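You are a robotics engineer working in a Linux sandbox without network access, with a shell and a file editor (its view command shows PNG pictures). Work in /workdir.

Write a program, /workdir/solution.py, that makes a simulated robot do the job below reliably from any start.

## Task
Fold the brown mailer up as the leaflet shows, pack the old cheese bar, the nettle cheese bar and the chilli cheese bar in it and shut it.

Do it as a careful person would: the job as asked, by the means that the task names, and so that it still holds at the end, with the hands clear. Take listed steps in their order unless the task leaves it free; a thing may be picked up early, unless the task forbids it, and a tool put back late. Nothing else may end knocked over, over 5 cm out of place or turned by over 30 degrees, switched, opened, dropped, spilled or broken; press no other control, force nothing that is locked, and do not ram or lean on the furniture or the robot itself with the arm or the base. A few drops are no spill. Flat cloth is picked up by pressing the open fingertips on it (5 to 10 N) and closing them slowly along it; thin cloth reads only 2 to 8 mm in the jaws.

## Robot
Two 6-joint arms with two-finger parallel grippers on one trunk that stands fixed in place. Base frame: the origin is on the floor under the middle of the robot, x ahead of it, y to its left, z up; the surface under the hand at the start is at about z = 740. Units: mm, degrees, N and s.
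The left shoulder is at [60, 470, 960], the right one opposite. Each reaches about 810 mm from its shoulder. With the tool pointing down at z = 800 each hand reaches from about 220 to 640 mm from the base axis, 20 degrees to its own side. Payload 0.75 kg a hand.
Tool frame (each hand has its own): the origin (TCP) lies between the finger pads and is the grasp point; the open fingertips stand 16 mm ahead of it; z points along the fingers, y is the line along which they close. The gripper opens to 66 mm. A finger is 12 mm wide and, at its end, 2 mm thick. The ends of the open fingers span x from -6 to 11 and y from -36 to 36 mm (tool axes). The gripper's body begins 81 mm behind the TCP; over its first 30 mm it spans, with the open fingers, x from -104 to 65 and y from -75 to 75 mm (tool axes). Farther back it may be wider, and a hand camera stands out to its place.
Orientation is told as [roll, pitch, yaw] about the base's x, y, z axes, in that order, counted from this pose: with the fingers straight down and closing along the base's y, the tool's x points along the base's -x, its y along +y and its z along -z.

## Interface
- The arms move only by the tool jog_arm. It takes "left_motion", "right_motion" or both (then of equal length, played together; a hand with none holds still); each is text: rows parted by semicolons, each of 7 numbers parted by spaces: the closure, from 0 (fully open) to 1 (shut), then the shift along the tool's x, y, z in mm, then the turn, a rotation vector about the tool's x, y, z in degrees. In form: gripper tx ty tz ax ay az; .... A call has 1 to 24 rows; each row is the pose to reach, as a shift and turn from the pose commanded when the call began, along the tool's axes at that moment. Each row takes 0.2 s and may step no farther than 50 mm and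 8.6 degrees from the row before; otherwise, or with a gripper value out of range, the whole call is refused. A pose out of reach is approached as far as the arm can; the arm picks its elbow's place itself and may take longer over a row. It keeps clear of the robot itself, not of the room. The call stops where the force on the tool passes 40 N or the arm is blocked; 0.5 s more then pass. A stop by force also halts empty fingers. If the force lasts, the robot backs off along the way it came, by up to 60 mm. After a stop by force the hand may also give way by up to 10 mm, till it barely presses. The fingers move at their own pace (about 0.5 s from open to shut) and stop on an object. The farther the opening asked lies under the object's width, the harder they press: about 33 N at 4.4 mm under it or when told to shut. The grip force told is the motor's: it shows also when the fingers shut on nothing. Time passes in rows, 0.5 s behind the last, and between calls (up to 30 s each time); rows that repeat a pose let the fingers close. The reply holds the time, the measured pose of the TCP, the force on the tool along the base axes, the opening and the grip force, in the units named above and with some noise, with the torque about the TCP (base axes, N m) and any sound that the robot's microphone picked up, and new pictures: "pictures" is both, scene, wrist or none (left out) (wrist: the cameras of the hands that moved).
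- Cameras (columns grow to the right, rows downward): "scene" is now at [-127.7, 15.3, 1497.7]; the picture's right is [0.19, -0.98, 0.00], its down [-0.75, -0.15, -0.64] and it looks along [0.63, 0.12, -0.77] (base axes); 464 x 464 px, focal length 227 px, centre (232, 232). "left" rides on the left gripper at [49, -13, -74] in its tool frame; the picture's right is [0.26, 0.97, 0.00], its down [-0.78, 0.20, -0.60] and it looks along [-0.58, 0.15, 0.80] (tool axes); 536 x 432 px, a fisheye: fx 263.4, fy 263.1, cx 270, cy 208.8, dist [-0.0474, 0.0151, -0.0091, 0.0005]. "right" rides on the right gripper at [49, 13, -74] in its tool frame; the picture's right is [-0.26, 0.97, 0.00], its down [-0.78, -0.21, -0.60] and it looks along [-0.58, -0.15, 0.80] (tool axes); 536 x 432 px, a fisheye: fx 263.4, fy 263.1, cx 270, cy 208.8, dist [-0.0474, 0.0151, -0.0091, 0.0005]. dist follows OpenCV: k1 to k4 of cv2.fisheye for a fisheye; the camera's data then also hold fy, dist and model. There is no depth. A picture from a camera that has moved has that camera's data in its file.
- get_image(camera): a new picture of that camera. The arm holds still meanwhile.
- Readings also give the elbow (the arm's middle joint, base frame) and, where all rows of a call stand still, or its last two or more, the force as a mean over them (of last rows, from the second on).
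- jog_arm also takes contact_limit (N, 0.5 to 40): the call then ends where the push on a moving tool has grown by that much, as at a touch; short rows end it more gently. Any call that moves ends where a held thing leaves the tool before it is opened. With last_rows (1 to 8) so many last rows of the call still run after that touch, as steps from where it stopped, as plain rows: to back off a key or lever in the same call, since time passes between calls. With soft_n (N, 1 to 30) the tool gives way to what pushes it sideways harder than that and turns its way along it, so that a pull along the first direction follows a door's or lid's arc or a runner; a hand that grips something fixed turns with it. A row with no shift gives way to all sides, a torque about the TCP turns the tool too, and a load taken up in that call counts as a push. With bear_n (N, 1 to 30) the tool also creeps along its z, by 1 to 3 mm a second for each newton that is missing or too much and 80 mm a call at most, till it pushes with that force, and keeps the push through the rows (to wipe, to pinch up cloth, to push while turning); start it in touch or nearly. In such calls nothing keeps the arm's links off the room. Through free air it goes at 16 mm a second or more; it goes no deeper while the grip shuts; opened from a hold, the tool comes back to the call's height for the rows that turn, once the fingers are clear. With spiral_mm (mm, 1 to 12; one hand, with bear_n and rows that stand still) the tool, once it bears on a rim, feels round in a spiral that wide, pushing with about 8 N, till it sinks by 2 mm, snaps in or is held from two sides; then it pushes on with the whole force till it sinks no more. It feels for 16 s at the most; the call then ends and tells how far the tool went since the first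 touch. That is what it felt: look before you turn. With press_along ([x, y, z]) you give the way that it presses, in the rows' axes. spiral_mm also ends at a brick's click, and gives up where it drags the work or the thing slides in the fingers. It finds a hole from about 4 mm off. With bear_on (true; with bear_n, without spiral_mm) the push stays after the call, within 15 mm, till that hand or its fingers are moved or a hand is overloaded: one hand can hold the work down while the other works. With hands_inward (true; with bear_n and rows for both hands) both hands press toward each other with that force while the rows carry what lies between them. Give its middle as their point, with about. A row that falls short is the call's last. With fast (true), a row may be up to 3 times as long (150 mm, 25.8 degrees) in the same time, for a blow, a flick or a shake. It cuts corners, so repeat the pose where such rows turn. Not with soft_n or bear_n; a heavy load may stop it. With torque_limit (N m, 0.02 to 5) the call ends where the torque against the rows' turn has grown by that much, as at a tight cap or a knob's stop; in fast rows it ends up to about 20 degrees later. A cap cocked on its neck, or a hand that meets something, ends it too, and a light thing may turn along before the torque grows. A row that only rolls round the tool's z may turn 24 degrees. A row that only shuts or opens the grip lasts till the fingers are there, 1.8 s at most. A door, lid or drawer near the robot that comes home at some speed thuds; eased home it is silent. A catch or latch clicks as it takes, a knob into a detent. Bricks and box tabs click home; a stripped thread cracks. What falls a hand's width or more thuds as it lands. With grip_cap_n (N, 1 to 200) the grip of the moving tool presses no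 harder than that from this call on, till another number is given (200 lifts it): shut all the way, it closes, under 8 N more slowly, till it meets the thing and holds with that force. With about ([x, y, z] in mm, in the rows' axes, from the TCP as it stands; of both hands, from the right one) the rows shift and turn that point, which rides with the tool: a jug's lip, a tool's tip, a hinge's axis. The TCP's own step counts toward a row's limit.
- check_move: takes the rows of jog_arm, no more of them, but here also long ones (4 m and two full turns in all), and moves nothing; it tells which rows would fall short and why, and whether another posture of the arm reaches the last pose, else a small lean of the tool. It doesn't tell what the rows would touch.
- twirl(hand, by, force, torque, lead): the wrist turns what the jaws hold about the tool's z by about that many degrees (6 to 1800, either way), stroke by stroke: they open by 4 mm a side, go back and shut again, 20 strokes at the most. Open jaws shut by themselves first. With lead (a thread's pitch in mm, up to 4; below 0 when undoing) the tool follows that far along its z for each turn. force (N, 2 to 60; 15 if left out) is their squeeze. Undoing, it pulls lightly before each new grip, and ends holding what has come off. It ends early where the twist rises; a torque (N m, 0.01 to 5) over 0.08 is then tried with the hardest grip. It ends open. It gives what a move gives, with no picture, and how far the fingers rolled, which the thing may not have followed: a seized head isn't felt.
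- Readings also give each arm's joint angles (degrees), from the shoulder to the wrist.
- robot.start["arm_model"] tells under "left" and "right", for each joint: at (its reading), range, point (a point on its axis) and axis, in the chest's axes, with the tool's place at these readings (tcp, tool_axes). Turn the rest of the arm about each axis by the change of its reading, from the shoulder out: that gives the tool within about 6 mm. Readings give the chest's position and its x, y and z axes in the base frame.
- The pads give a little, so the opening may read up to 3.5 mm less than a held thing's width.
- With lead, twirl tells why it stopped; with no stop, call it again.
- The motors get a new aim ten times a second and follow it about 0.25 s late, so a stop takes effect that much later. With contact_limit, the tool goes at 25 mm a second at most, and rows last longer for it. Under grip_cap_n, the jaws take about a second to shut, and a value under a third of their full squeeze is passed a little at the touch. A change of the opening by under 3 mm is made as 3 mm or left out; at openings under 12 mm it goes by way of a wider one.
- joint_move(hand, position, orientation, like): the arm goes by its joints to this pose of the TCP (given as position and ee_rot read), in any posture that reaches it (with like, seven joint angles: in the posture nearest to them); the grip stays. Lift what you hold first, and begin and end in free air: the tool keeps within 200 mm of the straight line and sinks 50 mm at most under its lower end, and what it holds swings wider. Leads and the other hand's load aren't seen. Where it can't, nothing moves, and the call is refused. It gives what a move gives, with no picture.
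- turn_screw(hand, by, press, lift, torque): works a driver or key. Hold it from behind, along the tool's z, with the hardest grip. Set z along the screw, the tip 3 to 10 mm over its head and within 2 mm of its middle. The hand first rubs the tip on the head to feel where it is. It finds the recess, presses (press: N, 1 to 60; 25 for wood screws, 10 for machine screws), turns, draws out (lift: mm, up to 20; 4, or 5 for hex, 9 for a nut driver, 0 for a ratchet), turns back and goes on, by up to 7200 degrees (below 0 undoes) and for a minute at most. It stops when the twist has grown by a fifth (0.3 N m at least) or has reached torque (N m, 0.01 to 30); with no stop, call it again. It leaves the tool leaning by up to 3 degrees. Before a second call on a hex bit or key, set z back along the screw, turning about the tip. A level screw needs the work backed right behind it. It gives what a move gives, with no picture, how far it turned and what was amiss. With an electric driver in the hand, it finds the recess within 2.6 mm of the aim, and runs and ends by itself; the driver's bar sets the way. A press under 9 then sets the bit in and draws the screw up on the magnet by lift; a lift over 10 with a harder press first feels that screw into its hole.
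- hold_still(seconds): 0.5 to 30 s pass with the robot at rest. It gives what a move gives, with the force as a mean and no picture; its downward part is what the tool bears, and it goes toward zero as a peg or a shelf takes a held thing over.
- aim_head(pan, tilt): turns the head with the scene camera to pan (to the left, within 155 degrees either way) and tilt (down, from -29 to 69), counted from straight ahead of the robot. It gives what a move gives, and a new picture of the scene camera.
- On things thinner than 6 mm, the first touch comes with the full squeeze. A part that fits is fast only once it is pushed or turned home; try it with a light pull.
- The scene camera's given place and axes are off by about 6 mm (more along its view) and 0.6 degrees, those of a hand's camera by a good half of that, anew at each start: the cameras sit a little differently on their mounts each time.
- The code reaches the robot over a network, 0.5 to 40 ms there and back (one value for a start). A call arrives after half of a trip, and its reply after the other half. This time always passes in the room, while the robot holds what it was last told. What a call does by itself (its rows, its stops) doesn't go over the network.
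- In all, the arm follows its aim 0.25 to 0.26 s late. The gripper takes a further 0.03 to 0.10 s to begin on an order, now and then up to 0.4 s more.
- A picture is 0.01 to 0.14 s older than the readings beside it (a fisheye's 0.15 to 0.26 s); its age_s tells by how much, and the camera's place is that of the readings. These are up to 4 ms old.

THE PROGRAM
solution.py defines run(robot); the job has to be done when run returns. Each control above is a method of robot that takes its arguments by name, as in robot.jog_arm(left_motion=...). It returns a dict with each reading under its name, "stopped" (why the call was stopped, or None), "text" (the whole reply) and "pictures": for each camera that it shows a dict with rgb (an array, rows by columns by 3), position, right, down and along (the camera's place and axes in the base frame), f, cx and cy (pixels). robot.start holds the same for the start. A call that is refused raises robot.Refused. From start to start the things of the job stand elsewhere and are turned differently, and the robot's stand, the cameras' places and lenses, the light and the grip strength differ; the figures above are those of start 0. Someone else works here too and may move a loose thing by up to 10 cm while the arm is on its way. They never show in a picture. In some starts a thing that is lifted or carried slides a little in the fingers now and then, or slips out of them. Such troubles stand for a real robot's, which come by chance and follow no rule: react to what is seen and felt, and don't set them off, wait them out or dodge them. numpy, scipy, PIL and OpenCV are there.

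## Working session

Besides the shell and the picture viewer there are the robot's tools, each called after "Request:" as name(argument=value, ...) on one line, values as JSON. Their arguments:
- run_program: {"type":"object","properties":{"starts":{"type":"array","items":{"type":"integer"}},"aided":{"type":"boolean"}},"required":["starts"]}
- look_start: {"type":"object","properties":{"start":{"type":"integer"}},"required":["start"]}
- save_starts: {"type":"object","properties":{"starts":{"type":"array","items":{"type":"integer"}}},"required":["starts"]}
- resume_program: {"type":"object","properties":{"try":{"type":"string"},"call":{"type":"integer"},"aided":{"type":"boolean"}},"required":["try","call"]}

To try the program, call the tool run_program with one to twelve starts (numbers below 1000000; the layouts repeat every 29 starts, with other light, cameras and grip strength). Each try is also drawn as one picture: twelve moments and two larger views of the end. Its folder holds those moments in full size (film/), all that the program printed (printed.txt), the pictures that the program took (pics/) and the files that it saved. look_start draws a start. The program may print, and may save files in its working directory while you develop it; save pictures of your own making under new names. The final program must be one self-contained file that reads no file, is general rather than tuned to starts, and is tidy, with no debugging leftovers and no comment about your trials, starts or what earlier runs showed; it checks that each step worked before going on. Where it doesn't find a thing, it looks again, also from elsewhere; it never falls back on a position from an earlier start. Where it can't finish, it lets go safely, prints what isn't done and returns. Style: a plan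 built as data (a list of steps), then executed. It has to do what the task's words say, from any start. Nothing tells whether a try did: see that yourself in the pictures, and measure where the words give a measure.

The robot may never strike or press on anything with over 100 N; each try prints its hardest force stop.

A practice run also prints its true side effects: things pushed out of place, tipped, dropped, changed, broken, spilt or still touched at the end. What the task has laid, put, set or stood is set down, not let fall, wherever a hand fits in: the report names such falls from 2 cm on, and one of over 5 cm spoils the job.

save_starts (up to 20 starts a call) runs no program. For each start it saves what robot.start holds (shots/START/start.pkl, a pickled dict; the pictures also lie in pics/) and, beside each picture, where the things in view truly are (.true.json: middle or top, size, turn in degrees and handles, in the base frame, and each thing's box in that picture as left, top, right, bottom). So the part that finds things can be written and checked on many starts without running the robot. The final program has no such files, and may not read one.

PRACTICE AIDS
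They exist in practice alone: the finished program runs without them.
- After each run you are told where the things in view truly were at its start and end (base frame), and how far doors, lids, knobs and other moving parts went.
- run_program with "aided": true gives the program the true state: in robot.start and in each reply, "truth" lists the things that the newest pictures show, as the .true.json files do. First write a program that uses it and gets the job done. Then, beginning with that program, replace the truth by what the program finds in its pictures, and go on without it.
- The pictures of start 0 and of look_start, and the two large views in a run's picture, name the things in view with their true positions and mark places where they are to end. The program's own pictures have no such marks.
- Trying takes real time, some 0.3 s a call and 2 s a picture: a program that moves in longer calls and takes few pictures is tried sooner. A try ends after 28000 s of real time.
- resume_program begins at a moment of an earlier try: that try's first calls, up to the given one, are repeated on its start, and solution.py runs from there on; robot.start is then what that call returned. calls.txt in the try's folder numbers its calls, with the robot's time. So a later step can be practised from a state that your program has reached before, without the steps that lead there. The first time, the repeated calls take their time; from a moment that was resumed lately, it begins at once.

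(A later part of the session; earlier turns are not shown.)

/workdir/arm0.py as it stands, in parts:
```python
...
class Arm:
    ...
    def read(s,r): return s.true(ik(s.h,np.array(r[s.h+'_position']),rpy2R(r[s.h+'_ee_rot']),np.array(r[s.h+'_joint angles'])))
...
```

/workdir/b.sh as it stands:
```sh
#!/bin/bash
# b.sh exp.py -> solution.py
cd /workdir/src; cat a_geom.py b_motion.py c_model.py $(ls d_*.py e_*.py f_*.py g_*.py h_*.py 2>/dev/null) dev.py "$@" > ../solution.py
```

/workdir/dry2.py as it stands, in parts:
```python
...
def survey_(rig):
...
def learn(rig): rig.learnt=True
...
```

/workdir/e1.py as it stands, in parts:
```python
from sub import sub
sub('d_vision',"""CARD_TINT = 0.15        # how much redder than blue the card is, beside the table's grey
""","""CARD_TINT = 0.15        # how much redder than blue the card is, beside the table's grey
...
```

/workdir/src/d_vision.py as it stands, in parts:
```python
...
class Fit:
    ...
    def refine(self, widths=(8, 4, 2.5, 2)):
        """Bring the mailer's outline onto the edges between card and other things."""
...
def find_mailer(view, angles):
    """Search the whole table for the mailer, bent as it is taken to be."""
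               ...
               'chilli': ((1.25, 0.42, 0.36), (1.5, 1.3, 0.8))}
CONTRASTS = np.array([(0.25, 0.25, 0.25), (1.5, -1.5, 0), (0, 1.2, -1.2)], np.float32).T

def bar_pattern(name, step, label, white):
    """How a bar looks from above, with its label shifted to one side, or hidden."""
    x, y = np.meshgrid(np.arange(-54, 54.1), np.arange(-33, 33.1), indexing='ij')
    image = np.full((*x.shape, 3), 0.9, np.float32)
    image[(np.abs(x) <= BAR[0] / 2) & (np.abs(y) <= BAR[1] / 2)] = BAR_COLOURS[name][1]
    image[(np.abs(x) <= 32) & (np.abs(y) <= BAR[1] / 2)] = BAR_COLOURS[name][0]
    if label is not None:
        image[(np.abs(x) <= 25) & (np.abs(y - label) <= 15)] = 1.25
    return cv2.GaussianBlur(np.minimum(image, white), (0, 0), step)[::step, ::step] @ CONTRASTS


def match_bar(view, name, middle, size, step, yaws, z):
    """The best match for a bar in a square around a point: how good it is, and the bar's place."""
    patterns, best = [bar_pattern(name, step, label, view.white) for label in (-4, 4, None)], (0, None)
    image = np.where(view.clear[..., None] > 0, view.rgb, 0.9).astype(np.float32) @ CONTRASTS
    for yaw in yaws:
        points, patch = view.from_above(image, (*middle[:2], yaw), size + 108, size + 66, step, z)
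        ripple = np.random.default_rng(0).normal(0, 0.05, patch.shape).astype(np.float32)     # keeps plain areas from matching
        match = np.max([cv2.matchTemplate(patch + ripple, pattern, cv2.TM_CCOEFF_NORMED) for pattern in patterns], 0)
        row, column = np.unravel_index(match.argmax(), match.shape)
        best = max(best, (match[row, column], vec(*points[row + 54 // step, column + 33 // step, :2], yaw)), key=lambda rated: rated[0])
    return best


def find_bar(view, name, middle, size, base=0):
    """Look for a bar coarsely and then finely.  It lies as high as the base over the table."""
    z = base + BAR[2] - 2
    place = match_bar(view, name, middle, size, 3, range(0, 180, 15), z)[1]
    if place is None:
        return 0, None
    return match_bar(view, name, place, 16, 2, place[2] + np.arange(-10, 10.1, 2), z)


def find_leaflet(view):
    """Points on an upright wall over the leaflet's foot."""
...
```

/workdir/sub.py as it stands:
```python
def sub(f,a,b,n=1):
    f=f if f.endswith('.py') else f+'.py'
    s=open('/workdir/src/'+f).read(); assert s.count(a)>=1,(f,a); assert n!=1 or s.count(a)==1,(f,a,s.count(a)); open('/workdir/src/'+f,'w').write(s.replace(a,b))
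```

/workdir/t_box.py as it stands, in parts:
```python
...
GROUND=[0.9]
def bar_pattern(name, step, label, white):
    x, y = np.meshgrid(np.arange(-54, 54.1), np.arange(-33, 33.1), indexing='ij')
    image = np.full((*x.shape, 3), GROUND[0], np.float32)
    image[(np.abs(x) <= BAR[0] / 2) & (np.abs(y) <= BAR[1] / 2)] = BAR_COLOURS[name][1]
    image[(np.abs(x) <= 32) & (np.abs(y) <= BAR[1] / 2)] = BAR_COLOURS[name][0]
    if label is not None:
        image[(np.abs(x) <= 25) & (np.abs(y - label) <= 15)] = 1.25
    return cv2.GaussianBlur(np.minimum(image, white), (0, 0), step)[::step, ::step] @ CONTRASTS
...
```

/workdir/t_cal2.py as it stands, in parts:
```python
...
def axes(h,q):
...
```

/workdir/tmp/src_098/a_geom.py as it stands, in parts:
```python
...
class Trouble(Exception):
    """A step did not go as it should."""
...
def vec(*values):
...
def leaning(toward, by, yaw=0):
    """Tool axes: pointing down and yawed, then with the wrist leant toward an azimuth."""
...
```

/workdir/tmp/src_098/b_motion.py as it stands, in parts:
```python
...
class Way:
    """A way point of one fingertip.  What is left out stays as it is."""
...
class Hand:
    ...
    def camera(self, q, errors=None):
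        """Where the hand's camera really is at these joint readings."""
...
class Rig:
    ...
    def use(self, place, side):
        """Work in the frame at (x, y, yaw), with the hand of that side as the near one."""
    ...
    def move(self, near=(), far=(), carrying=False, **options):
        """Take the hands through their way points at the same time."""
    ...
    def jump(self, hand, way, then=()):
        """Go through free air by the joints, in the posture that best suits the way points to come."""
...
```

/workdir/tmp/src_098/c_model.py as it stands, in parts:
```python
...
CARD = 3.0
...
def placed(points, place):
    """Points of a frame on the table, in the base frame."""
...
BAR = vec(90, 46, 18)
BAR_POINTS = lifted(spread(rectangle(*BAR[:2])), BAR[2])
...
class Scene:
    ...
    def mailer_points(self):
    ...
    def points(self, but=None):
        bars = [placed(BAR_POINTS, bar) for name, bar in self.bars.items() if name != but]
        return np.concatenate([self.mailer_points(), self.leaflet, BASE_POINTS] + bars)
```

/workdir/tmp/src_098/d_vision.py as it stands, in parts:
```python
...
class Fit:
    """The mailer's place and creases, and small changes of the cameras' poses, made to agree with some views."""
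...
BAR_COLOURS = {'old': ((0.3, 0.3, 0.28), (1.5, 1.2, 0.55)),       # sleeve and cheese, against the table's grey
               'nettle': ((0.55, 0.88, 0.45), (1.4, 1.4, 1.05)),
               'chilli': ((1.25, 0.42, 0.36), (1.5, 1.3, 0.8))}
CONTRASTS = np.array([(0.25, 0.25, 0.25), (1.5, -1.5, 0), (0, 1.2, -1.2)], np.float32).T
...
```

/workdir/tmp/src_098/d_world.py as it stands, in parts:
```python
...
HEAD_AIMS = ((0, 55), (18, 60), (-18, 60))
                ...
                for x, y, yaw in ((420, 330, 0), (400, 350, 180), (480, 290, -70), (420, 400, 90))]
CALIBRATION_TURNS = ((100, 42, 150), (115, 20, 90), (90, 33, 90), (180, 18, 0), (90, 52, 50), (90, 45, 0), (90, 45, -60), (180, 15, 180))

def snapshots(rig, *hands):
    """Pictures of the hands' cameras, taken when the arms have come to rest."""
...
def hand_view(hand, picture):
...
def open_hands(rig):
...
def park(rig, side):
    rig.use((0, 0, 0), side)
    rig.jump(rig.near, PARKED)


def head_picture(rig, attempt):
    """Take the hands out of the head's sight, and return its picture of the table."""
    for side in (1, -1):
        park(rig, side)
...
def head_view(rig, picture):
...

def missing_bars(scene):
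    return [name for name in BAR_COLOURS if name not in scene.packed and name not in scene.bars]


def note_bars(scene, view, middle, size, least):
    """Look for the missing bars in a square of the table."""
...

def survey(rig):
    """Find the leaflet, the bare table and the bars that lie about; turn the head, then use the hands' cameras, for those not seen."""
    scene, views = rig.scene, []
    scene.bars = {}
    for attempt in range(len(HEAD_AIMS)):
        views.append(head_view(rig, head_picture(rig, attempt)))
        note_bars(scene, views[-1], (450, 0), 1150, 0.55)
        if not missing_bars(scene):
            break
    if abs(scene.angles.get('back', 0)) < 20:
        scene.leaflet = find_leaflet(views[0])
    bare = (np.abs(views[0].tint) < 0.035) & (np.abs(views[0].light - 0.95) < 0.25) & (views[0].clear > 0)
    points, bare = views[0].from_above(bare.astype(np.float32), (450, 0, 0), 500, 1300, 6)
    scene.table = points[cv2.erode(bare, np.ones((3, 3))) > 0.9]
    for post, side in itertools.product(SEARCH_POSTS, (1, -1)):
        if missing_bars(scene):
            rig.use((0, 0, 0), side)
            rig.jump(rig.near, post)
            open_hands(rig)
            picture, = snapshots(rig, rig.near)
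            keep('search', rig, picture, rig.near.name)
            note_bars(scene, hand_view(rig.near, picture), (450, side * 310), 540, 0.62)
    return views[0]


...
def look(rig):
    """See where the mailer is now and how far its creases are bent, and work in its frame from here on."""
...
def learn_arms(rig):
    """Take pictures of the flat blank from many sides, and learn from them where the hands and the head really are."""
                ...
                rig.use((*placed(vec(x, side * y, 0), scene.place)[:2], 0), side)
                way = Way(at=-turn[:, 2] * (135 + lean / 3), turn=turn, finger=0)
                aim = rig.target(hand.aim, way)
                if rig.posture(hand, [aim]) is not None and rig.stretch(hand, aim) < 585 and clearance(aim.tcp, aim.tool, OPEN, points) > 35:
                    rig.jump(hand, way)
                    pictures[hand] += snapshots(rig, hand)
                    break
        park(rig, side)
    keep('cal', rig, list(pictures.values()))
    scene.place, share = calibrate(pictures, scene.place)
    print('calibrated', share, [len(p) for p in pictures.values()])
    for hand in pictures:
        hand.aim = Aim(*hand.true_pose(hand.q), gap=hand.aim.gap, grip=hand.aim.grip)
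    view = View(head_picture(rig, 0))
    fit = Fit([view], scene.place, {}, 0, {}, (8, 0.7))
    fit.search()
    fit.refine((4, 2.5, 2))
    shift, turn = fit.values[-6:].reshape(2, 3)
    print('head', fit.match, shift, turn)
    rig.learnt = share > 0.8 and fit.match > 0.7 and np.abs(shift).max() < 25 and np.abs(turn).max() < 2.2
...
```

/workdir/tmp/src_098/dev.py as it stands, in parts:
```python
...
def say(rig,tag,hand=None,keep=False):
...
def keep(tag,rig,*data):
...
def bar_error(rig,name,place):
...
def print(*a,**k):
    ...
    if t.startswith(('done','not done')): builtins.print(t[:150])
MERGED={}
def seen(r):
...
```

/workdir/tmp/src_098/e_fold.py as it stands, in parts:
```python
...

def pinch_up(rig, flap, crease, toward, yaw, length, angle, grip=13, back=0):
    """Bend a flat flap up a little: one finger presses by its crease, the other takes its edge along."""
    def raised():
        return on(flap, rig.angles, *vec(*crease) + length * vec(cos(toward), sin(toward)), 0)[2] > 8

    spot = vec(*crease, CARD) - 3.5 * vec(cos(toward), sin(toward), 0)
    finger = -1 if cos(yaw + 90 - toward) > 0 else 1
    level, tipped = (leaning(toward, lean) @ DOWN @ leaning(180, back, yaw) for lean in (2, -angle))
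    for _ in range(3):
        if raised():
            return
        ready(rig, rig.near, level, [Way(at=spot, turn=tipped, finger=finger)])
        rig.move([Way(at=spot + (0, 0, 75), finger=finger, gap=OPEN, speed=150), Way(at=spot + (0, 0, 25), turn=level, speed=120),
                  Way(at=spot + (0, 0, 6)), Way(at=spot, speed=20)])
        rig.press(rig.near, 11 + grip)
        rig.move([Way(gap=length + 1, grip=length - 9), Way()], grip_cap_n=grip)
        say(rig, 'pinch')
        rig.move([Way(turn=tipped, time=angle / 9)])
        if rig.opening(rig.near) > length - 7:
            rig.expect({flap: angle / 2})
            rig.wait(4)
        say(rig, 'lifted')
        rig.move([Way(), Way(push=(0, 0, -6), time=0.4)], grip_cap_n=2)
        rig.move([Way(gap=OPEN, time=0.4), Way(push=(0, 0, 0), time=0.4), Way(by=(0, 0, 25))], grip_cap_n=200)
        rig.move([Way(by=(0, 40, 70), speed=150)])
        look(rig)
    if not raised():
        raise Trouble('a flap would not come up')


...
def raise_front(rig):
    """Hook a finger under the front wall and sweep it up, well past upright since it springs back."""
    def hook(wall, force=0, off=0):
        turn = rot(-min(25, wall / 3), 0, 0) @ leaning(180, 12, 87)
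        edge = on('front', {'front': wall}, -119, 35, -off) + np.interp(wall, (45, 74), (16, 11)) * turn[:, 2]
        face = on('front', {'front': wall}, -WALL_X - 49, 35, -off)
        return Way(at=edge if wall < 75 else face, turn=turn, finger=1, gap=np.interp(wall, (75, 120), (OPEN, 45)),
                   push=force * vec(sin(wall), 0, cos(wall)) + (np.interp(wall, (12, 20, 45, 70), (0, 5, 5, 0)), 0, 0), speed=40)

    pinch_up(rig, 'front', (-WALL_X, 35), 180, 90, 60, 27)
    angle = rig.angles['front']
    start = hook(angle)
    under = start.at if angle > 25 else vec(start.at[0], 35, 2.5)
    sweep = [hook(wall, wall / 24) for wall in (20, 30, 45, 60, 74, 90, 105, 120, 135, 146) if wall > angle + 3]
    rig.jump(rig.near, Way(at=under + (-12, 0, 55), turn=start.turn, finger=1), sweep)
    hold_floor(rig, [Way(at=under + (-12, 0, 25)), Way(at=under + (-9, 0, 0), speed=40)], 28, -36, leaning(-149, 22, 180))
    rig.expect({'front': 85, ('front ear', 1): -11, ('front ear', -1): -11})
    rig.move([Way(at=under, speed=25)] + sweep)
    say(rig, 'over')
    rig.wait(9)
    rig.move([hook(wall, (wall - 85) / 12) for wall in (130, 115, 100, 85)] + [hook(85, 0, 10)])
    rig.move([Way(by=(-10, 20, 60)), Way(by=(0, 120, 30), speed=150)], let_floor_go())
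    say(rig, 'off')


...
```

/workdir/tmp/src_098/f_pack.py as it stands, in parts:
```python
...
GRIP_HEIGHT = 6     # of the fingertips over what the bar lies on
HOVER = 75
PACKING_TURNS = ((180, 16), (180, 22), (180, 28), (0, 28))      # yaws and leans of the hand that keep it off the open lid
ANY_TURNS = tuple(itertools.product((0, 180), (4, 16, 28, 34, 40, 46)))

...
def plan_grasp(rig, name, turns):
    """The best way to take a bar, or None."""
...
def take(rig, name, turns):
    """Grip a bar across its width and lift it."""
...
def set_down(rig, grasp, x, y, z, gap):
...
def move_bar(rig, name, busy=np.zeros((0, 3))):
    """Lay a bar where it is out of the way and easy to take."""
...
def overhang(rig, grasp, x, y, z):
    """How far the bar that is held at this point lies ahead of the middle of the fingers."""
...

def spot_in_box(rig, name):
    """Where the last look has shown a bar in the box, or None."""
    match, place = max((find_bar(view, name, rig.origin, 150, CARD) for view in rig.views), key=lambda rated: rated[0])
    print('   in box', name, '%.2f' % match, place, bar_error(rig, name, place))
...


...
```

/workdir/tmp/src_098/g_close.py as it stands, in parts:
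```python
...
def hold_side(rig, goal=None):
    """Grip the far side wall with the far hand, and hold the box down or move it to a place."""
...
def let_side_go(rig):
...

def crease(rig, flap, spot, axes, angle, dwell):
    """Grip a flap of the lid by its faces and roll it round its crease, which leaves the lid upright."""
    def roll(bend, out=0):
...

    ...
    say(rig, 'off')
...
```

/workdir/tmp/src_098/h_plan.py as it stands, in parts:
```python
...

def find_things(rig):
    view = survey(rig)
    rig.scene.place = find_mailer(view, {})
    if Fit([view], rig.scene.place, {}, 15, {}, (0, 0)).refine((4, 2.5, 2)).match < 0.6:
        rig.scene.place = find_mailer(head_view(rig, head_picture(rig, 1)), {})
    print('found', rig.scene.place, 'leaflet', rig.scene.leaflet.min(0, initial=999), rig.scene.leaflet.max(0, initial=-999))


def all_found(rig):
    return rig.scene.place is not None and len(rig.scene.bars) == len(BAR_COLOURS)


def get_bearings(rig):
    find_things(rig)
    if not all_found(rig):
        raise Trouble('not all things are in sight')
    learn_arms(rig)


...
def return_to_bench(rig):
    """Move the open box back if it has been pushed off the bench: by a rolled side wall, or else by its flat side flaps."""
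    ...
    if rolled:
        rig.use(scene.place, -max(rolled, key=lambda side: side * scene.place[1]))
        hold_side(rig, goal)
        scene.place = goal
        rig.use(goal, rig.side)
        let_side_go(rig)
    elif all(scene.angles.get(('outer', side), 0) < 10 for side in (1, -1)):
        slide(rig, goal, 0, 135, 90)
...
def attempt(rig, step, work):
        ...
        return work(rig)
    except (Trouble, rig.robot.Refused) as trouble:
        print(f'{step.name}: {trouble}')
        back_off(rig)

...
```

```bash
cd /workdir; cat > e2.py <<'E'
from sub import sub
# ground colour for bars in the box
sub('d_vision',"def bar_pattern(name, step, label, white):","def bar_pattern(name, step, label, ground, white):")
sub('d_vision',"image = np.full((*x.shape, 3), 0.9, np.float32)","image = np.full((*x.shape, 3), ground, np.float32)")
sub('d_vision',"def match_bar(view, name, middle, size, step, yaws, z):","def match_bar(view, name, middle, size, step, yaws, z, ground):")
sub('d_vision',"[bar_pattern(name, step, label, view.white) for","[bar_pattern(name, step, label, ground, view.white) for")
sub('d_vision',"view.rgb, 0.9).astype(np.float32) @ CONTRASTS","view.rgb, TABLE_COLOUR).astype(np.float32) @ CONTRASTS")
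sub('d_vision',"def find_bar(view, name, middle, size, base=0):","def find_bar(view, name, middle, size, base=0, ground=TABLE_COLOUR):")
sub('d_vision',"range(0, 180, 15), z)[1]","range(0, 180, 15), z, ground)[1]")
sub('d_vision',"np.arange(-10, 10.1, 2), z)","np.arange(-10, 10.1, 2), z, ground)")
sub('d_vision',"CONTRASTS = np.array(","TABLE_COLOUR, FLOOR_COLOUR = (0.9, 0.9, 0.9), (1.0, 0.8, 0.58)     # round a bar, on the table and in the box\nCONTRASTS = np.array(")
# leaflet from a hand when the head's picture is washed out
sub('d_world',"""CALIBRATION_TURNS =""","""LEAFLET_POST = Way(at=(400, 160, 220), turn=leaning(180, 20, 0), finger=0)
CALIBRATION_TURNS =""")
sub('d_world',"""def missing_bars(scene):""","""def post_view(rig, post, side):
    \"\"\"What a hand's camera sees from a post over the table.\"\"\"
    rig.use((0, 0, 0), side)
    rig.jump(rig.near, post)
    open_hands(rig)
    picture, = snapshots(rig, rig.near)
    keep('search', rig, picture, rig.near.name)
    park(rig, side)
    return hand_view(rig.near, picture)


def note_leaflet(rig, view):
    \"\"\"Find the leaflet; where the view is too bright to tell its white from the table, use a hand's camera.\"\"\"
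    for side in (1, -1):
        if view.white.mean() < 1.13:
            view = post_view(rig, LEAFLET_POST, side)
    rig.scene.leaflet = find_leaflet(view)


def missing_bars(scene):""")
sub('d_world',"""        scene.leaflet = find_leaflet(views[0])
""","""        note_leaflet(rig, views[0])
""")
sub('d_world',"""            rig.use((0, 0, 0), side)
            rig.jump(rig.near, post)
            open_hands(rig)
            picture, = snapshots(rig, rig.near)
            keep('search', rig, picture, rig.near.name)
            note_bars(scene, hand_view(rig.near, picture), (450, side * 310), 540, 0.62)
""","""            note_bars(scene, post_view(rig, post, side), (450, side * 290), 580, 0.62)
""")
sub('d_world',"""    keep('cal', rig, list(pictures.values()))
""","""    keep('cal', rig, list(pictures.values()))
    if min(map(len, pictures.values())) < 4:
        raise Trouble('the hands cannot get a good view of the blank')
""")
sub('h_plan',"""    view = survey(rig)
    rig.scene.place = find_mailer(view, {})
    if Fit([view], rig.scene.place, {}, 15, {}, (0, 0)).refine((4, 2.5, 2)).match < 0.6:
        rig.scene.place = find_mailer(head_view(rig, head_picture(rig, 1)), {})
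    print('found', rig.scene.place, 'leaflet', rig.scene.leaflet.min(0, initial=999), rig.scene.leaflet.max(0, initial=-999))


def all_found(rig):
    return rig.scene.place is not None and len(rig.scene.bars) == len(BAR_COLOURS)


def get_bearings(rig):
    find_things(rig)
    if not all_found(rig):
        raise Trouble('not all things are in sight')
    learn_arms(rig)
""","""    survey(rig)
    if missing_bars(rig.scene):
        raise Trouble('not all bars are in sight')
    for attempt in range(len(HEAD_AIMS)):
        view = head_view(rig, head_picture(rig, attempt))
        place = find_mailer(view, {})
        if Fit([view], place, {}, 15, {}, (0, 0)).refine((4, 2.5, 2)).match > 0.5:
            rig.scene.place = place
            print('found', rig.scene.place, 'leaflet', rig.scene.leaflet.min(0, initial=999), rig.scene.leaflet.max(0, initial=-999))
            return learn_arms(rig)
    raise Trouble('the blank cannot be made out')
""")
sub('h_plan',"def find_things(rig):","def get_bearings(rig):")
sub('d_world',"""            note_bars(scene, post_view(rig, post, side), (450, side * 290), 580, 0.62)
    return views[0]
""","""            note_bars(scene, post_view(rig, post, side), (450, side * 290), 580, 0.62)
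""")
# carrying the box
sub('h_plan',"""        rig.use(scene.place, -max(rolled, key=lambda side: side * scene.place[1]))
        hold_side(rig, goal)
        scene.place = goal
        rig.use(goal, rig.side)
        let_side_go(rig)
""","""        carry_box(rig, goal, max(rolled, key=lambda side: side * scene.place[1]))
""")
sub('g_close',"""def crease(rig,""","""def carry_box(rig, goal, side):
    \"\"\"Move the box to a place by the wall on one of its sides.\"\"\"
    rig.use(rig.scene.place, -side)
    hold_side(rig, goal)
    rig.scene.place = goal
    rig.use(goal, -side)
    let_side_go(rig)


def crease(rig,""")
sub('h_plan',"""    except (Trouble, rig.robot.Refused) as trouble:
        print(f'{step.name}: {trouble}')
""","""    except Exception as trouble:
        print(f'{step.name}: {trouble}')
        blame(trouble)
""")
sub('dev',"MERGED={}","""def blame(e):
    import traceback
    if not isinstance(e,Trouble):
        print('UNEXPECTED',traceback.format_exc())
        if globals().get('DRY'): raise e
MERGED={}""")
sub('c_model',"""        bars = [placed(BAR_POINTS, bar) for name, bar in self.bars.items() if name != but]
""","""        bars = [placed(BAR_POINTS, bar) for name, bar in self.bars.items() if name != but]
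        bars += [placed(BAR_POINTS + (0, 54 * end, CARD), self.place) for end in self.packed.values()]
""")
sub('e_fold',"def pinch_up(rig, flap, crease, toward, yaw, length, angle, grip=13, back=0):","def pinch_up(rig, flap, crease, toward, yaw, length, angle, grip=13, back=0, least=8):")
sub('e_fold',"0)[2] > 8\n","0)[2] > least\n")
sub('e_fold',"180, 90, 60, 27)","180, 90, 60, 27, least=6)")
s=open('src/f_pack.py').read()
i=s.index('def spot_in_box')
s=s[:i]+'''def place_in_box(rig, name, least):
    """Where the last look has shown a bar in the box, or None."""
    match, place = max((find_bar(view, name, rig.origin, 150, CARD, FLOOR_COLOUR) for view in rig.views), key=lambda rated: rated[0])
    print('   in box', name, '%.2f' % match, place, bar_error(rig, name, place))
    return place if match > least and (np.abs(rig.axes[:2, :2].T @ (place - rig.origin)[:2]) < (35, 85)).all() else None


def make_room(rig, name):
    """Move the box away from a bar that lies too near it to be taken."""
    scene, place = rig.scene, rig.scene.place
    side = 1 if scene.bars[name][1] > place[1] else -1
    bars = cKDTree(np.concatenate([placed(BAR_POINTS, bar) for bar in scene.bars.values()])[:, :2])
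    for x, y in ((0, 55), (40, 45), (50, 0), (0, 80)):
        scene.place = goal = place + (x, -side * y, 0)
        helps = plan_grasp(rig, name, ANY_TURNS) and bars.query(scene.mailer_points()[:, :2])[0].min() > 8
        scene.place = place
        if helps:
            carry_box(rig, goal, -side)
            return look(rig)


def fetch(rig, name, end):
    """Take a bar from the table and carry it over the box.  Returns the grasp and the x at which it is held."""
    survey(rig)
    if name not in rig.scene.bars:
        raise Trouble(f'the {name} bar is not in sight')
    if plan_grasp(rig, name, PACKING_TURNS) is None:
        if plan_grasp(rig, name, ANY_TURNS) is None:
            make_room(rig, name)
        move_bar(rig, name)
        return_to_bench(rig)
    grasp = take(rig, name, PACKING_TURNS)
    rig.use(rig.scene.place, grasp.hand.side)
    y = BAR_SPOT * end * rig.side
    rig.jump(grasp.hand, grasp.way(-6, 190, 80), [grasp.way(4, y, 80), grasp.way(4, y, CARD)])
    x = 5 - overhang(rig, grasp, -6, 190, 80)
    rig.move([grasp.way(x, y, 80, speed=120)], carrying=True)
    return grasp, x


def pack(rig, name):
    """Set a bar down on the floor of the box.  The first two are pushed on toward its ends, the last one lies between them."""
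    scene, fallen = rig.scene, place_in_box(rig, name, 0.54)
    free = [end for end in (-1, 1) if end not in scene.packed.values()] + [0]
    if fallen is not None:
        scene.bars[name] = fallen
    if fallen is None or plan_grasp(rig, name, PACKING_TURNS):
        end, reach = free[0], 40
        grasp, x = fetch(rig, name, end) if fallen is None else (take(rig, name, PACKING_TURNS), 5)
        rig.use(scene.place, grasp.hand.side)
        set_down(rig, grasp, x, BAR_SPOT * end * rig.side, CARD, BAR[1] + 8)
        spot = grasp.way(5, BAR_SPOT * end * rig.side, CARD).at[:2]
    else:       # it has slipped into the box, to where the fingers do not fit round it
        rig.use(scene.place, 1)
        spot = rig.axes[:2, :2].T @ (scene.bars.pop(name) - rig.origin)[:2]
        end, reach = int(np.sign(spot[1])) * (np.sign(spot[1]) in free), 48
        rig.jump(rig.near, Way(at=(0, 190, 100), turn=leaning(180, 16, 180), finger=0), [Way(at=(0, -48, 10))])
        rig.move([Way(at=(0, 0, 100), gap=0, speed=150)])
    way, x = end * rig.side, np.clip(spot[0], -10, 10)
    if way:
        rig.move([Way(at=(x, way * min(way * spot[1] - reach, 15), 33), gap=0, time=0.8), Way(by=(0, 0, -22)),
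                  Way(at=(x, way * 28, 11), speed=30), Way(time=0.4), Way(by=(0, -way * 6, 20))])
    scene.packed[name] = end
    rig.move([Way(by=(-15, 0, 68)), Way(at=(x - 25, 200, 120), speed=150)])
    say(rig, 'off')


def is_packed(rig, name):
    look(rig)
    if place_in_box(rig, name, 0.48) is None:
        rig.scene.packed.pop(name, None)
    return name in rig.scene.packed
'''
s=s.replace("HOVER = 75\n","HOVER = 75\nBAR_SPOT = 34       # how far from the middle of the box the fingers can set a bar down\n")
open('src/f_pack.py','w').write(s)
E
python3 e2.py; ./b.sh; grep -n "find_things\|all_found\|spot_in_box\|set_in\|back=" *.py src/[a-h]*.py | grep -v "^e[0-9]\|^solution" | cut -c1-150; sed -n '/^def survey/,/^def side_views/p' src/d_world.py; cat res.py; tail -25 runs/098_start67/log.txt; grep -n "^==" runs/098_start67/log.txt | cat -n | tail -12
```

```text
dry2.py:58:G['spot_in_box']=lambda rig,name: vec(0,0) if name in rig.scene.packed else None
dry2.py:59:G.update(survey=survey_,find_things=survey_,look=look_,learn_arms=learn,snapshots=lambda rig,*h:[None]*len(h),hand_view=lambda h,p:None,fin
src/e_fold.py:28:def pinch_up(rig, flap, crease, toward, yaw, length, angle, grip=13, back=0, least=8):
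src/e_fold.py:243:    pinch_up(rig, ('inner', 1), (-8, INNER_Y), 90, 180, 58.5, 30, back=5)
def survey(rig):
    """Find the leaflet, the bare table and the bars that lie about; turn the head, then use the hands' cameras, for those not seen."""
    scene, views = rig.scene, []
    scene.bars = {}
    for attempt in range(len(HEAD_AIMS)):
        views.append(head_view(rig, head_picture(rig, attempt)))
        note_bars(scene, views[-1], (450, 0), 1150, 0.55)
        if not missing_bars(scene):
            break
    if abs(scene.angles.get('back', 0)) < 20:
        note_leaflet(rig, views[0])
    bare = (np.abs(views[0].tint) < 0.035) & (np.abs(views[0].light - 0.95) < 0.25) & (views[0].clear > 0)
    points, bare = views[0].from_above(bare.astype(np.float32), (450, 0, 0), 500, 1300, 6)
    scene.table = points[cv2.erode(bare, np.ones((3, 3))) > 0.9]
    for post, side in itertools.product(SEARCH_POSTS, (1, -1)):
        if missing_bars(scene):
            note_bars(scene, post_view(rig, post, side), (450, side * 290), 580, 0.62)


def side_views(rig):
"""res.py RUN_startN stateNo [nsteps]: build a solution that resumes the plan at a saved step; prints the call number"""
import sys,pickle,base64,subprocess
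run,n=sys.argv[1],int(sys.argv[2]); cnt=int(sys.argv[3]) if len(sys.argv)>3 else 99
k=pickle.load(open(f'runs/{run}/state{n:02d}.pkl','rb'))
calls=[l.split() for l in open(f'runs/{run}/calls.txt')]; call=[c[0] for c in calls if c[0].isdigit() and float(c[1])<=k['time']+.06][-1]
name=sys.argv[4] if len(sys.argv)>4 else k['step']
open('src/x_res.py','w').write(f'''
import base64
def restore(robot):
    k=pickle.loads(base64.b64decode({base64.b64encode(pickle.dumps(k))!r}))
    rig=Rig(robot,Scene(**k['scene'])); rig.head,rig.lead,rig.learnt=k['head'],k['lead'],True; SEEN['off']=k['off']
    for s,h in rig.hands.items():
        h.errors,h.mount,h.q,h.command,h.slack,a=k['hands'][s]; h.aim=Aim(**a)
        if 'drop' in k: h.drop=k['drop'][s]
        else: h.errors=h.errors+np.eye(17)[2]*2
    rig.scene.packed={{n:e for n,e in zip(rig.scene.packed,(-1,1,0))}} if isinstance(rig.scene.packed,list) else rig.scene.packed
    if k['step'].startswith('pack'): rig.use(rig.scene.place,1); look(rig)
    return rig
def run(robot):
    rig,plan=restore(robot),build_plan(); i=[s.name for s in plan].index({name!r}); plan=plan[i:i+{cnt}]
    while plan and carry_out(rig,plan[0]): plan.pop(0)
    print('not done: '+plan[0].name if plan else 'done')
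''')
subprocess.run(['./b.sh','x_res.py']+sys.argv[5:]); print(run,k['step'],'call',call)
    chilli right 180 16 0.87 [ 439.9 -481.5  150. ] [ 3.7 -1.2  2. ]
1028 grip 2,0,6 e2,2,-2 F1,-1,3 op46
   in hand 0.79 [-1.1 -0.1] -1 [-0.   1.1  1. ]
pack the chilli cheese bar: stopped in row 6 (right hand): the held thing left the tool; the commanded pose is now the measured one
1060 LOOK 382,-8,4 d0.4,1.1,-0.3 m0.91/1036 Lt=87(92) Li=92(87)
   in box chilli 0.36 [413.7 -97.2 175. ] [30.4 62.1  7. ]
== 1060 pack the chilli cheese bar lead -1
   in box chilli 0.36 [413.7 -97.2 175. ] [30.4 62.1  7. ]
    chilli 0.68 [ 384.9 -157.5  167. ]
pack the chilli cheese bar: there is no way to take the chilli bar
1085 LOOK 382,-8,4 d0.6,1.2,-0.3 m0.90/1048 Lt=87(92) Li=92(87)
   in box chilli 0.36 [415.8 -97.3 175. ] [32.6 62.1  7. ]
== 1085 pack the chilli cheese bar lead -1
   in box chilli 0.36 [415.8 -97.3 175. ] [32.6 62.1  7. ]
    chilli 0.68 [ 384.9 -157.5  167. ]
pack the chilli cheese bar: there is no way to take the chilli bar
1110 LOOK 382,-8,4 d0.4,1.3,-0.4 m0.89/1050 Lt=87(92) Li=92(87)
   in box chilli 0.36 [415.6 -97.1 175. ] [32.4 62.2  7. ]
== 1110 pack the chilli cheese bar lead -1
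   in box chilli 0.36 [415.6 -97.1 175. ] [32.4 62.2  7. ]
    chilli 0.68 [ 384.9 -157.5  167. ]
pack the chilli cheese bar: there is no way to take the chilli bar
1135 LOOK 382,-8,4 d0.4,1.2,-0.3 m0.90/1046 Lt=87(92) Li=92(87)
   in box chilli 0.36 [415.7 -97.2 175. ] [32.4 62.1  7. ]
not done: pack the chilli cheese bar; bend the lid's left wing and its tuck; bend the lid's right wing and its tuck; bend the tuck square; tuck the lid in; press the lid home
     5	46:== 393 raise the front wall lead -1
     6	54:== 475 fold the left ears in lead -1
     7	61:== 545 fold the right ears in lead -1
     8	68:== 614 stand the walls upright lead -1
     9	73:== 657 roll the right side wall in lead -1
    10	86:== 780 roll the left side wall in lead -1
    11	99:== 900 pack the old cheese bar lead -1
    12	111:== 955 pack the nettle cheese bar lead -1
    13	122:== 1011 pack the chilli cheese bar lead -1
    14	131:== 1060 pack the chilli cheese bar lead -1
    15	137:== 1085 pack the chilli cheese bar lead -1
    16	143:== 1110 pack the chilli cheese bar lead -1
```

```bash
cd /workdir; sed -n 40,75p dry2.py | cut -c1-330
```

```text
    def hold_still(s,seconds): s.t+=seconds; return s.reply()
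_init=Rig.__init__; _follow=Hand.follow
def init(self,robot,scene): _init(self,robot,scene); robot.rig=self
def follow(h,aim):
    r=_follow(h,aim); fake.n=getattr(fake,'n',0)+1
    if fake.n%3==0: fake.check(h,aim.tcp,aim.tool,aim.gap,False); fake.note('reach',603-Rig.stretch(h,aim),0); fake.note('limit',room(h.q),2)
    return r
Rig.__init__=init; Hand.follow=follow
def survey_(rig):
    for side in (1,-1): park(rig,side)
    sc=rig.scene
    if sc.place is None:
        T=fake.T; m=T['brown mailer']; sc.place=vec(*m['centre'][:2],m['yaw']+90); sc.bars={n:vec(*T[n+' cheese bar']['centre'][:2],T[n+' cheese bar']['yaw']) for n in BAR_COLOURS}
        sc.leaflet=find_leaflet(View(fake.start['pictures']['scene'])); sc.table=np.array([(x,y,740.) for x in range(250,700,6) for y in range(-450,490,6)])
def look_(rig):
    side=rig.side; side_views(rig); rig.scene.before={}; rig.use(rig.scene.place,side); return [None]
def learn(rig): rig.learnt=True
def mark_(rig,step): fake.step=step.name[:22]; fake.log.append('%s@%.0f'%(step.name[:12],fake.t))
G['spot_in_box']=lambda rig,name: vec(0,0) if name in rig.scene.packed else None
G.update(survey=survey_,find_things=survey_,look=look_,learn_arms=learn,snapshots=lambda rig,*h:[None]*len(h),hand_view=lambda h,p:None,find_bar=lambda v,n,mid,size,base=0:(1,vec(*mid)),say=lambda *a,**k:None,foot=lambda *a:None,mark=mark_)
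for st in map(int,sys.argv[1:] or range(29)):
    fake=Fake(st); t=time.time(); out=io.StringIO()
    with contextlib.redirect_stdout(out): G['run'](fake)
    L=[l.strip() for l in out.getvalue().split('\n') if l and not l.startswith('    in box') and 'None' not in l]
    print(st,'lead',fake.rig.lead,'t%.0f c%d cpu%.0f'%(fake.t,fake.calls,time.time()-t),' | '.join(L)[:400],'\n     ',' '.join('%s/%s:%.0f'%(a[:14],b,v) for (a,b),v in fake.worst.items()),flush=True)
pickle.dump(LOW,open('tmp/low.pkl','wb'))
```

```bash
cd /workdir; python3 - <<'E'
s=open('dry2.py').read()
s=s.replace("G['spot_in_box']=lambda rig,name: vec(0,0) if name in rig.scene.packed else None","G['place_in_box']=lambda rig,name,least: rig.scene.place if name in rig.scene.packed else None")
s=s.replace("find_things=survey_,","get_bearings=lambda rig:(survey_(rig),learn(rig)),")
open('dry2.py','w').write(s)
E
timeout 500 python3 dry2.py 0 6 9 | cut -c1-600; python3 res.py 098_start67 14
```

```text
0 lead 1 t1021 c543 cpu7 moved nettle [460.  440.  -33.7] | moved chilli [ 560.  -260.    -9.4] | drop [np.float64(2.7), np.float64(2.7)] | done 
      raise the fron/base:6
6 lead 1 t1043 c556 cpu7 moved old [460.  440.  -33.7] | moved nettle [580.  300.  -46.3] | drop [np.float64(2.7), np.float64(2.7)] | done 
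      raise the fron/base:6
9 lead -1 t1086 c585 cpu9 moved old [480.  380.  -40.6] | moved nettle [560.  260.    9.4] | moved chilli [ 480.  -400.   -21.7] | drop [np.float64(2.7), np.float64(2.7)] | done 
      raise the fron/base:6
098_start67 pack the chilli cheese bar call 721
```

Request:
resume_program(try="runs/098_start67", call=721, aided=true)

```text
start 67: the program ran to its end; ended at 1470 s after 256 calls; force stops 0; side effects: none; picture: runs/104_start67/film.png
truly, at the start (base frame, mm): brown mailer middle [274.0, -137.0, 741.0], turned -67.0 degrees; old cheese bar middle [424.0, 118.0, 749.0], turned -15.0 degrees; brown mailer inside top [277.0, -135.0, 743.0], turned -67.0 degrees; nettle cheese bar middle [600.0, 226.0, 749.0], turned -173.0 degrees; chilli cheese bar middle [443.0, -387.0, 749.0], turned 146.0 degrees; brown mailer right inner wall middle [352.0, -319.0, 741.0], turned to 0.0 degrees (shut 90.0, open 0.0); brown mailer right wall top middle [339.0, -289.0, 741.0], turned to 0.0 degrees (shut 90.0, open 0.0); brown mailer right outer wall middle [326.0, -259.0, 741.0], turned to -0.0 degrees (shut 90.0, open 0.0); brown mailer right back ear middle [404.0, -218.0, 741.0], turned to 0.0 degrees (shut 90.0, open 0.0); brown mailer right front ear middle [243.0, -287.0, 741.0], turned to -0.0 degrees (shut 90.0, open 0.0); brown mailer right lid wing middle [481.0, -171.0, 741.0], turned to 0.0 degrees (shut 90.0, open 0.0); brown mailer left lid wing middle [391.0, 38.0, 741.0], turned to 0.0 degrees (shut 90.0, open 0.0); brown mailer left back ear middle [304.0, 14.0, 741.0], turned to 0.0 degrees (shut 90.0, open 0.0); brown mailer left wall top middle [208.0, 16.0, 741.0], turned to 0.0 degrees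 (shut 90.0, open 0.0); brown mailer left inner wall middle [195.0, 45.0, 741.0], turned to 0.0 degrees (shut 90.0, open 0.0); brown mailer left outer wall middle [221.0, -14.0, 741.0], turned to -0.0 degrees (shut 90.0, open 0.0)
truly, at the end (base frame, mm): brown mailer right wall top middle [384.0, -105.0, 801.0], turned to 86.6 degrees (shut 90.0, open 0.0); brown mailer left wall top middle [381.0, 95.0, 800.0], turned to 91.0 degrees (shut 90.0, open 0.0); brown mailer right outer wall middle [384.0, -108.0, 771.0], turned to 89.5 degrees (shut 90.0, open 0.0); brown mailer left outer wall middle [381.0, 99.0, 771.0], turned to 89.5 degrees (shut 90.0, open 0.0); brown mailer right lid wing middle [384.0, -96.0, 776.0], turned to 91.9 degrees (shut 90.0, open 0.0); brown mailer right inner wall middle [384.0, -101.0, 772.0], turned to 92.7 degrees (shut 90.0, open 0.0); brown mailer left lid wing middle [382.0, 87.0, 776.0], turned to 91.1 degrees (shut 90.0, open 0.0); brown mailer left inner wall middle [381.0, 92.0, 771.0], turned to 88.3 degrees (shut 90.0, open 0.0); brown mailer lid middle [383.0, -5.0, 798.0], turned to 91.2 degrees (shut 90.0, open 0.0); brown mailer back wall middle [441.0, -4.0, 771.0], turned to 91.1 degrees (shut 90.0, open 0.0); brown mailer tuck flap middle [326.0, -6.0, 770.0], turned to 89.0 degrees (shut 90.0, open 0.0); brown mailer front wall middle [323.0, -6.0, 771.0], turned to 89.4 degrees (shut 90.0, open 0.0); leaflet middle [727.0, -107.0, 873.0], turned -89.0 degrees
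truly, parts that move: brown mailer right inner wall turns from 90 (shut) to 0 (open) degrees: 0 at the start, 0 to 110.3 on the way, 92.7 at the end; brown mailer right wall top turns from 90 (shut) to 0 (open) degrees: 0 at the start, 0 to 93.3 on the way, 86.6 at the end; brown mailer right outer wall turns from 90 (shut) to 0 (open) degrees: -0 at the start, -0.1 to 90.3 on the way, 89.5 at the end; brown mailer right back ear turns from 90 (shut) to 0 (open) degrees: 0 at the start, -16.1 to 146.1 on the way, 89.5 at the end; brown mailer right front ear turns from 90 (shut) to 0 (open) degrees: -0 at the start, -20.5 to 148.2 on the way, 89.5 at the end; brown mailer right lid wing turns from 90 (shut) to 0 (open) degrees: 0 at the start, 0 to 155.2 on the way, 91.9 at the end; brown mailer left lid wing turns from 90 (shut) to 0 (open) degrees: 0 at the start, 0 to 155 on the way, 91.1 at the end; brown mailer left back ear turns from 90 (shut) to 0 (open) degrees: 0 at the start, -1 to 146.1 on the way, 89.5 at the end
done
```

```bash
cd /workdir; head -24 runs/104_start67/log.txt | cut -c1-200; ls runs | tail -3; tail -c 600 solution.py | cut -c1-200
```

```text
1067 LOOK 382,-8,4 d0.5,1.3,-0.3 m0.91/1039 Lt=87(92) Li=92(87)
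== 1067 pack the chilli cheese bar lead -1
   in box chilli 0.33 [390.4 -66.    4. ] [ 7.1 93.3 16. ]
    chilli 0.68 [ 384.9 -157.5  167. ]
1106 LOOK 378,43,4 d-0.4,1.2,0.0 m0.88/1059 Lt=87(92) Li=92(88)
    chilli right 0 4 0.88 [ 383.4 -159.   169. ] [0.2 0.3 1. ]
1123 grip 0,0,6 e1,0,-1 F1,-2,6 op46 Li=88 M372,43 y3 z741 t0 Rbe=90 Rfe=90 Ri=92 Ro=90 Rt=87 b=89 f=89
1135 down 0,-0,5 e-0,-0,-0 F1,-2,3 op46
   moved chilli [ 440.  -240.    -2.4]
1172 LOOK 384,-1,2 d0.5,1.4,-0.1 m0.92/1023 Lt=87(91) Li=92(88)
    chilli right 180 16 0.88 [ 438.9 -241.1   -4. ] [0.7 0.2 0. ]
1188 grip 2,-0,6 e1,-0,0 F0,-0,5 op46 M377,-1 y1 z741 t0
   in hand 0.74 [-1.  2.] 0 [ 0.5 -0.5  1. ]
1196 down 8,-0,8 e0,-1,5 F-6,9,8 op46 Lbe=90 Lo=90 Lt=91
1202 off -18,200,120 e0,-0,1 F6,-6,-2 op54
1217 LOOK 384,-1,2 d0.5,1.2,-0.1 m0.92/1042 Lt=87(91) Li=92(88)
   in box chilli 0.71 [389.7  -0.1   2. ] [-0.6  1.2  0. ]
== 1217 bend the lid's left wing and its tuck lead -1
1234 clamp 59,66,195 e1,-1,2 F-3,2,1 op2
1242 bent 34,66,166 e-4,-2,-1 F-3,2,2 op2 M380,-1 y0 z742 t0 l=5 t=108
1245 off 17,116,195 e-0,-0,0 F5,-5,-6 op36 t=61
1258 clamp 59,114,117 e2,-2,3 F-5,1,3 op2
1262 bent 35,95,116 e3,2,2 F-1,6,2 op2 Lw=82 l=3
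1265 off 8,144,140 e0,-0,2 F5,-4,-5 op36 Lw=40
098_start76
098_start77
104_start67
h.slack,a=k['hands'][s]; h.aim=Aim(**a)
        if 'drop' in k: h.drop=k['drop'][s]
        else: h.errors=h.errors+np.eye(17)[2]*2
    rig.scene.packed={n:e for n,e in zip(rig.scene.packed,(-1,1,0))} if isinstance(rig.scene.packed,list) else rig.scene.packed
    if k['step'].startswith('pack'): rig.use(rig.scene.place,1); look(rig)
    return rig
def run(robot):
    rig,plan=restore(robot),build_plan(); i=[s.name for s in plan].index('pack the chilli cheese bar'); plan=plan[i:i+99]
    while plan and carry_out(rig,plan[0]): plan.pop(0)
    print('not done: '+plan[0].name if plan else 'done')
```

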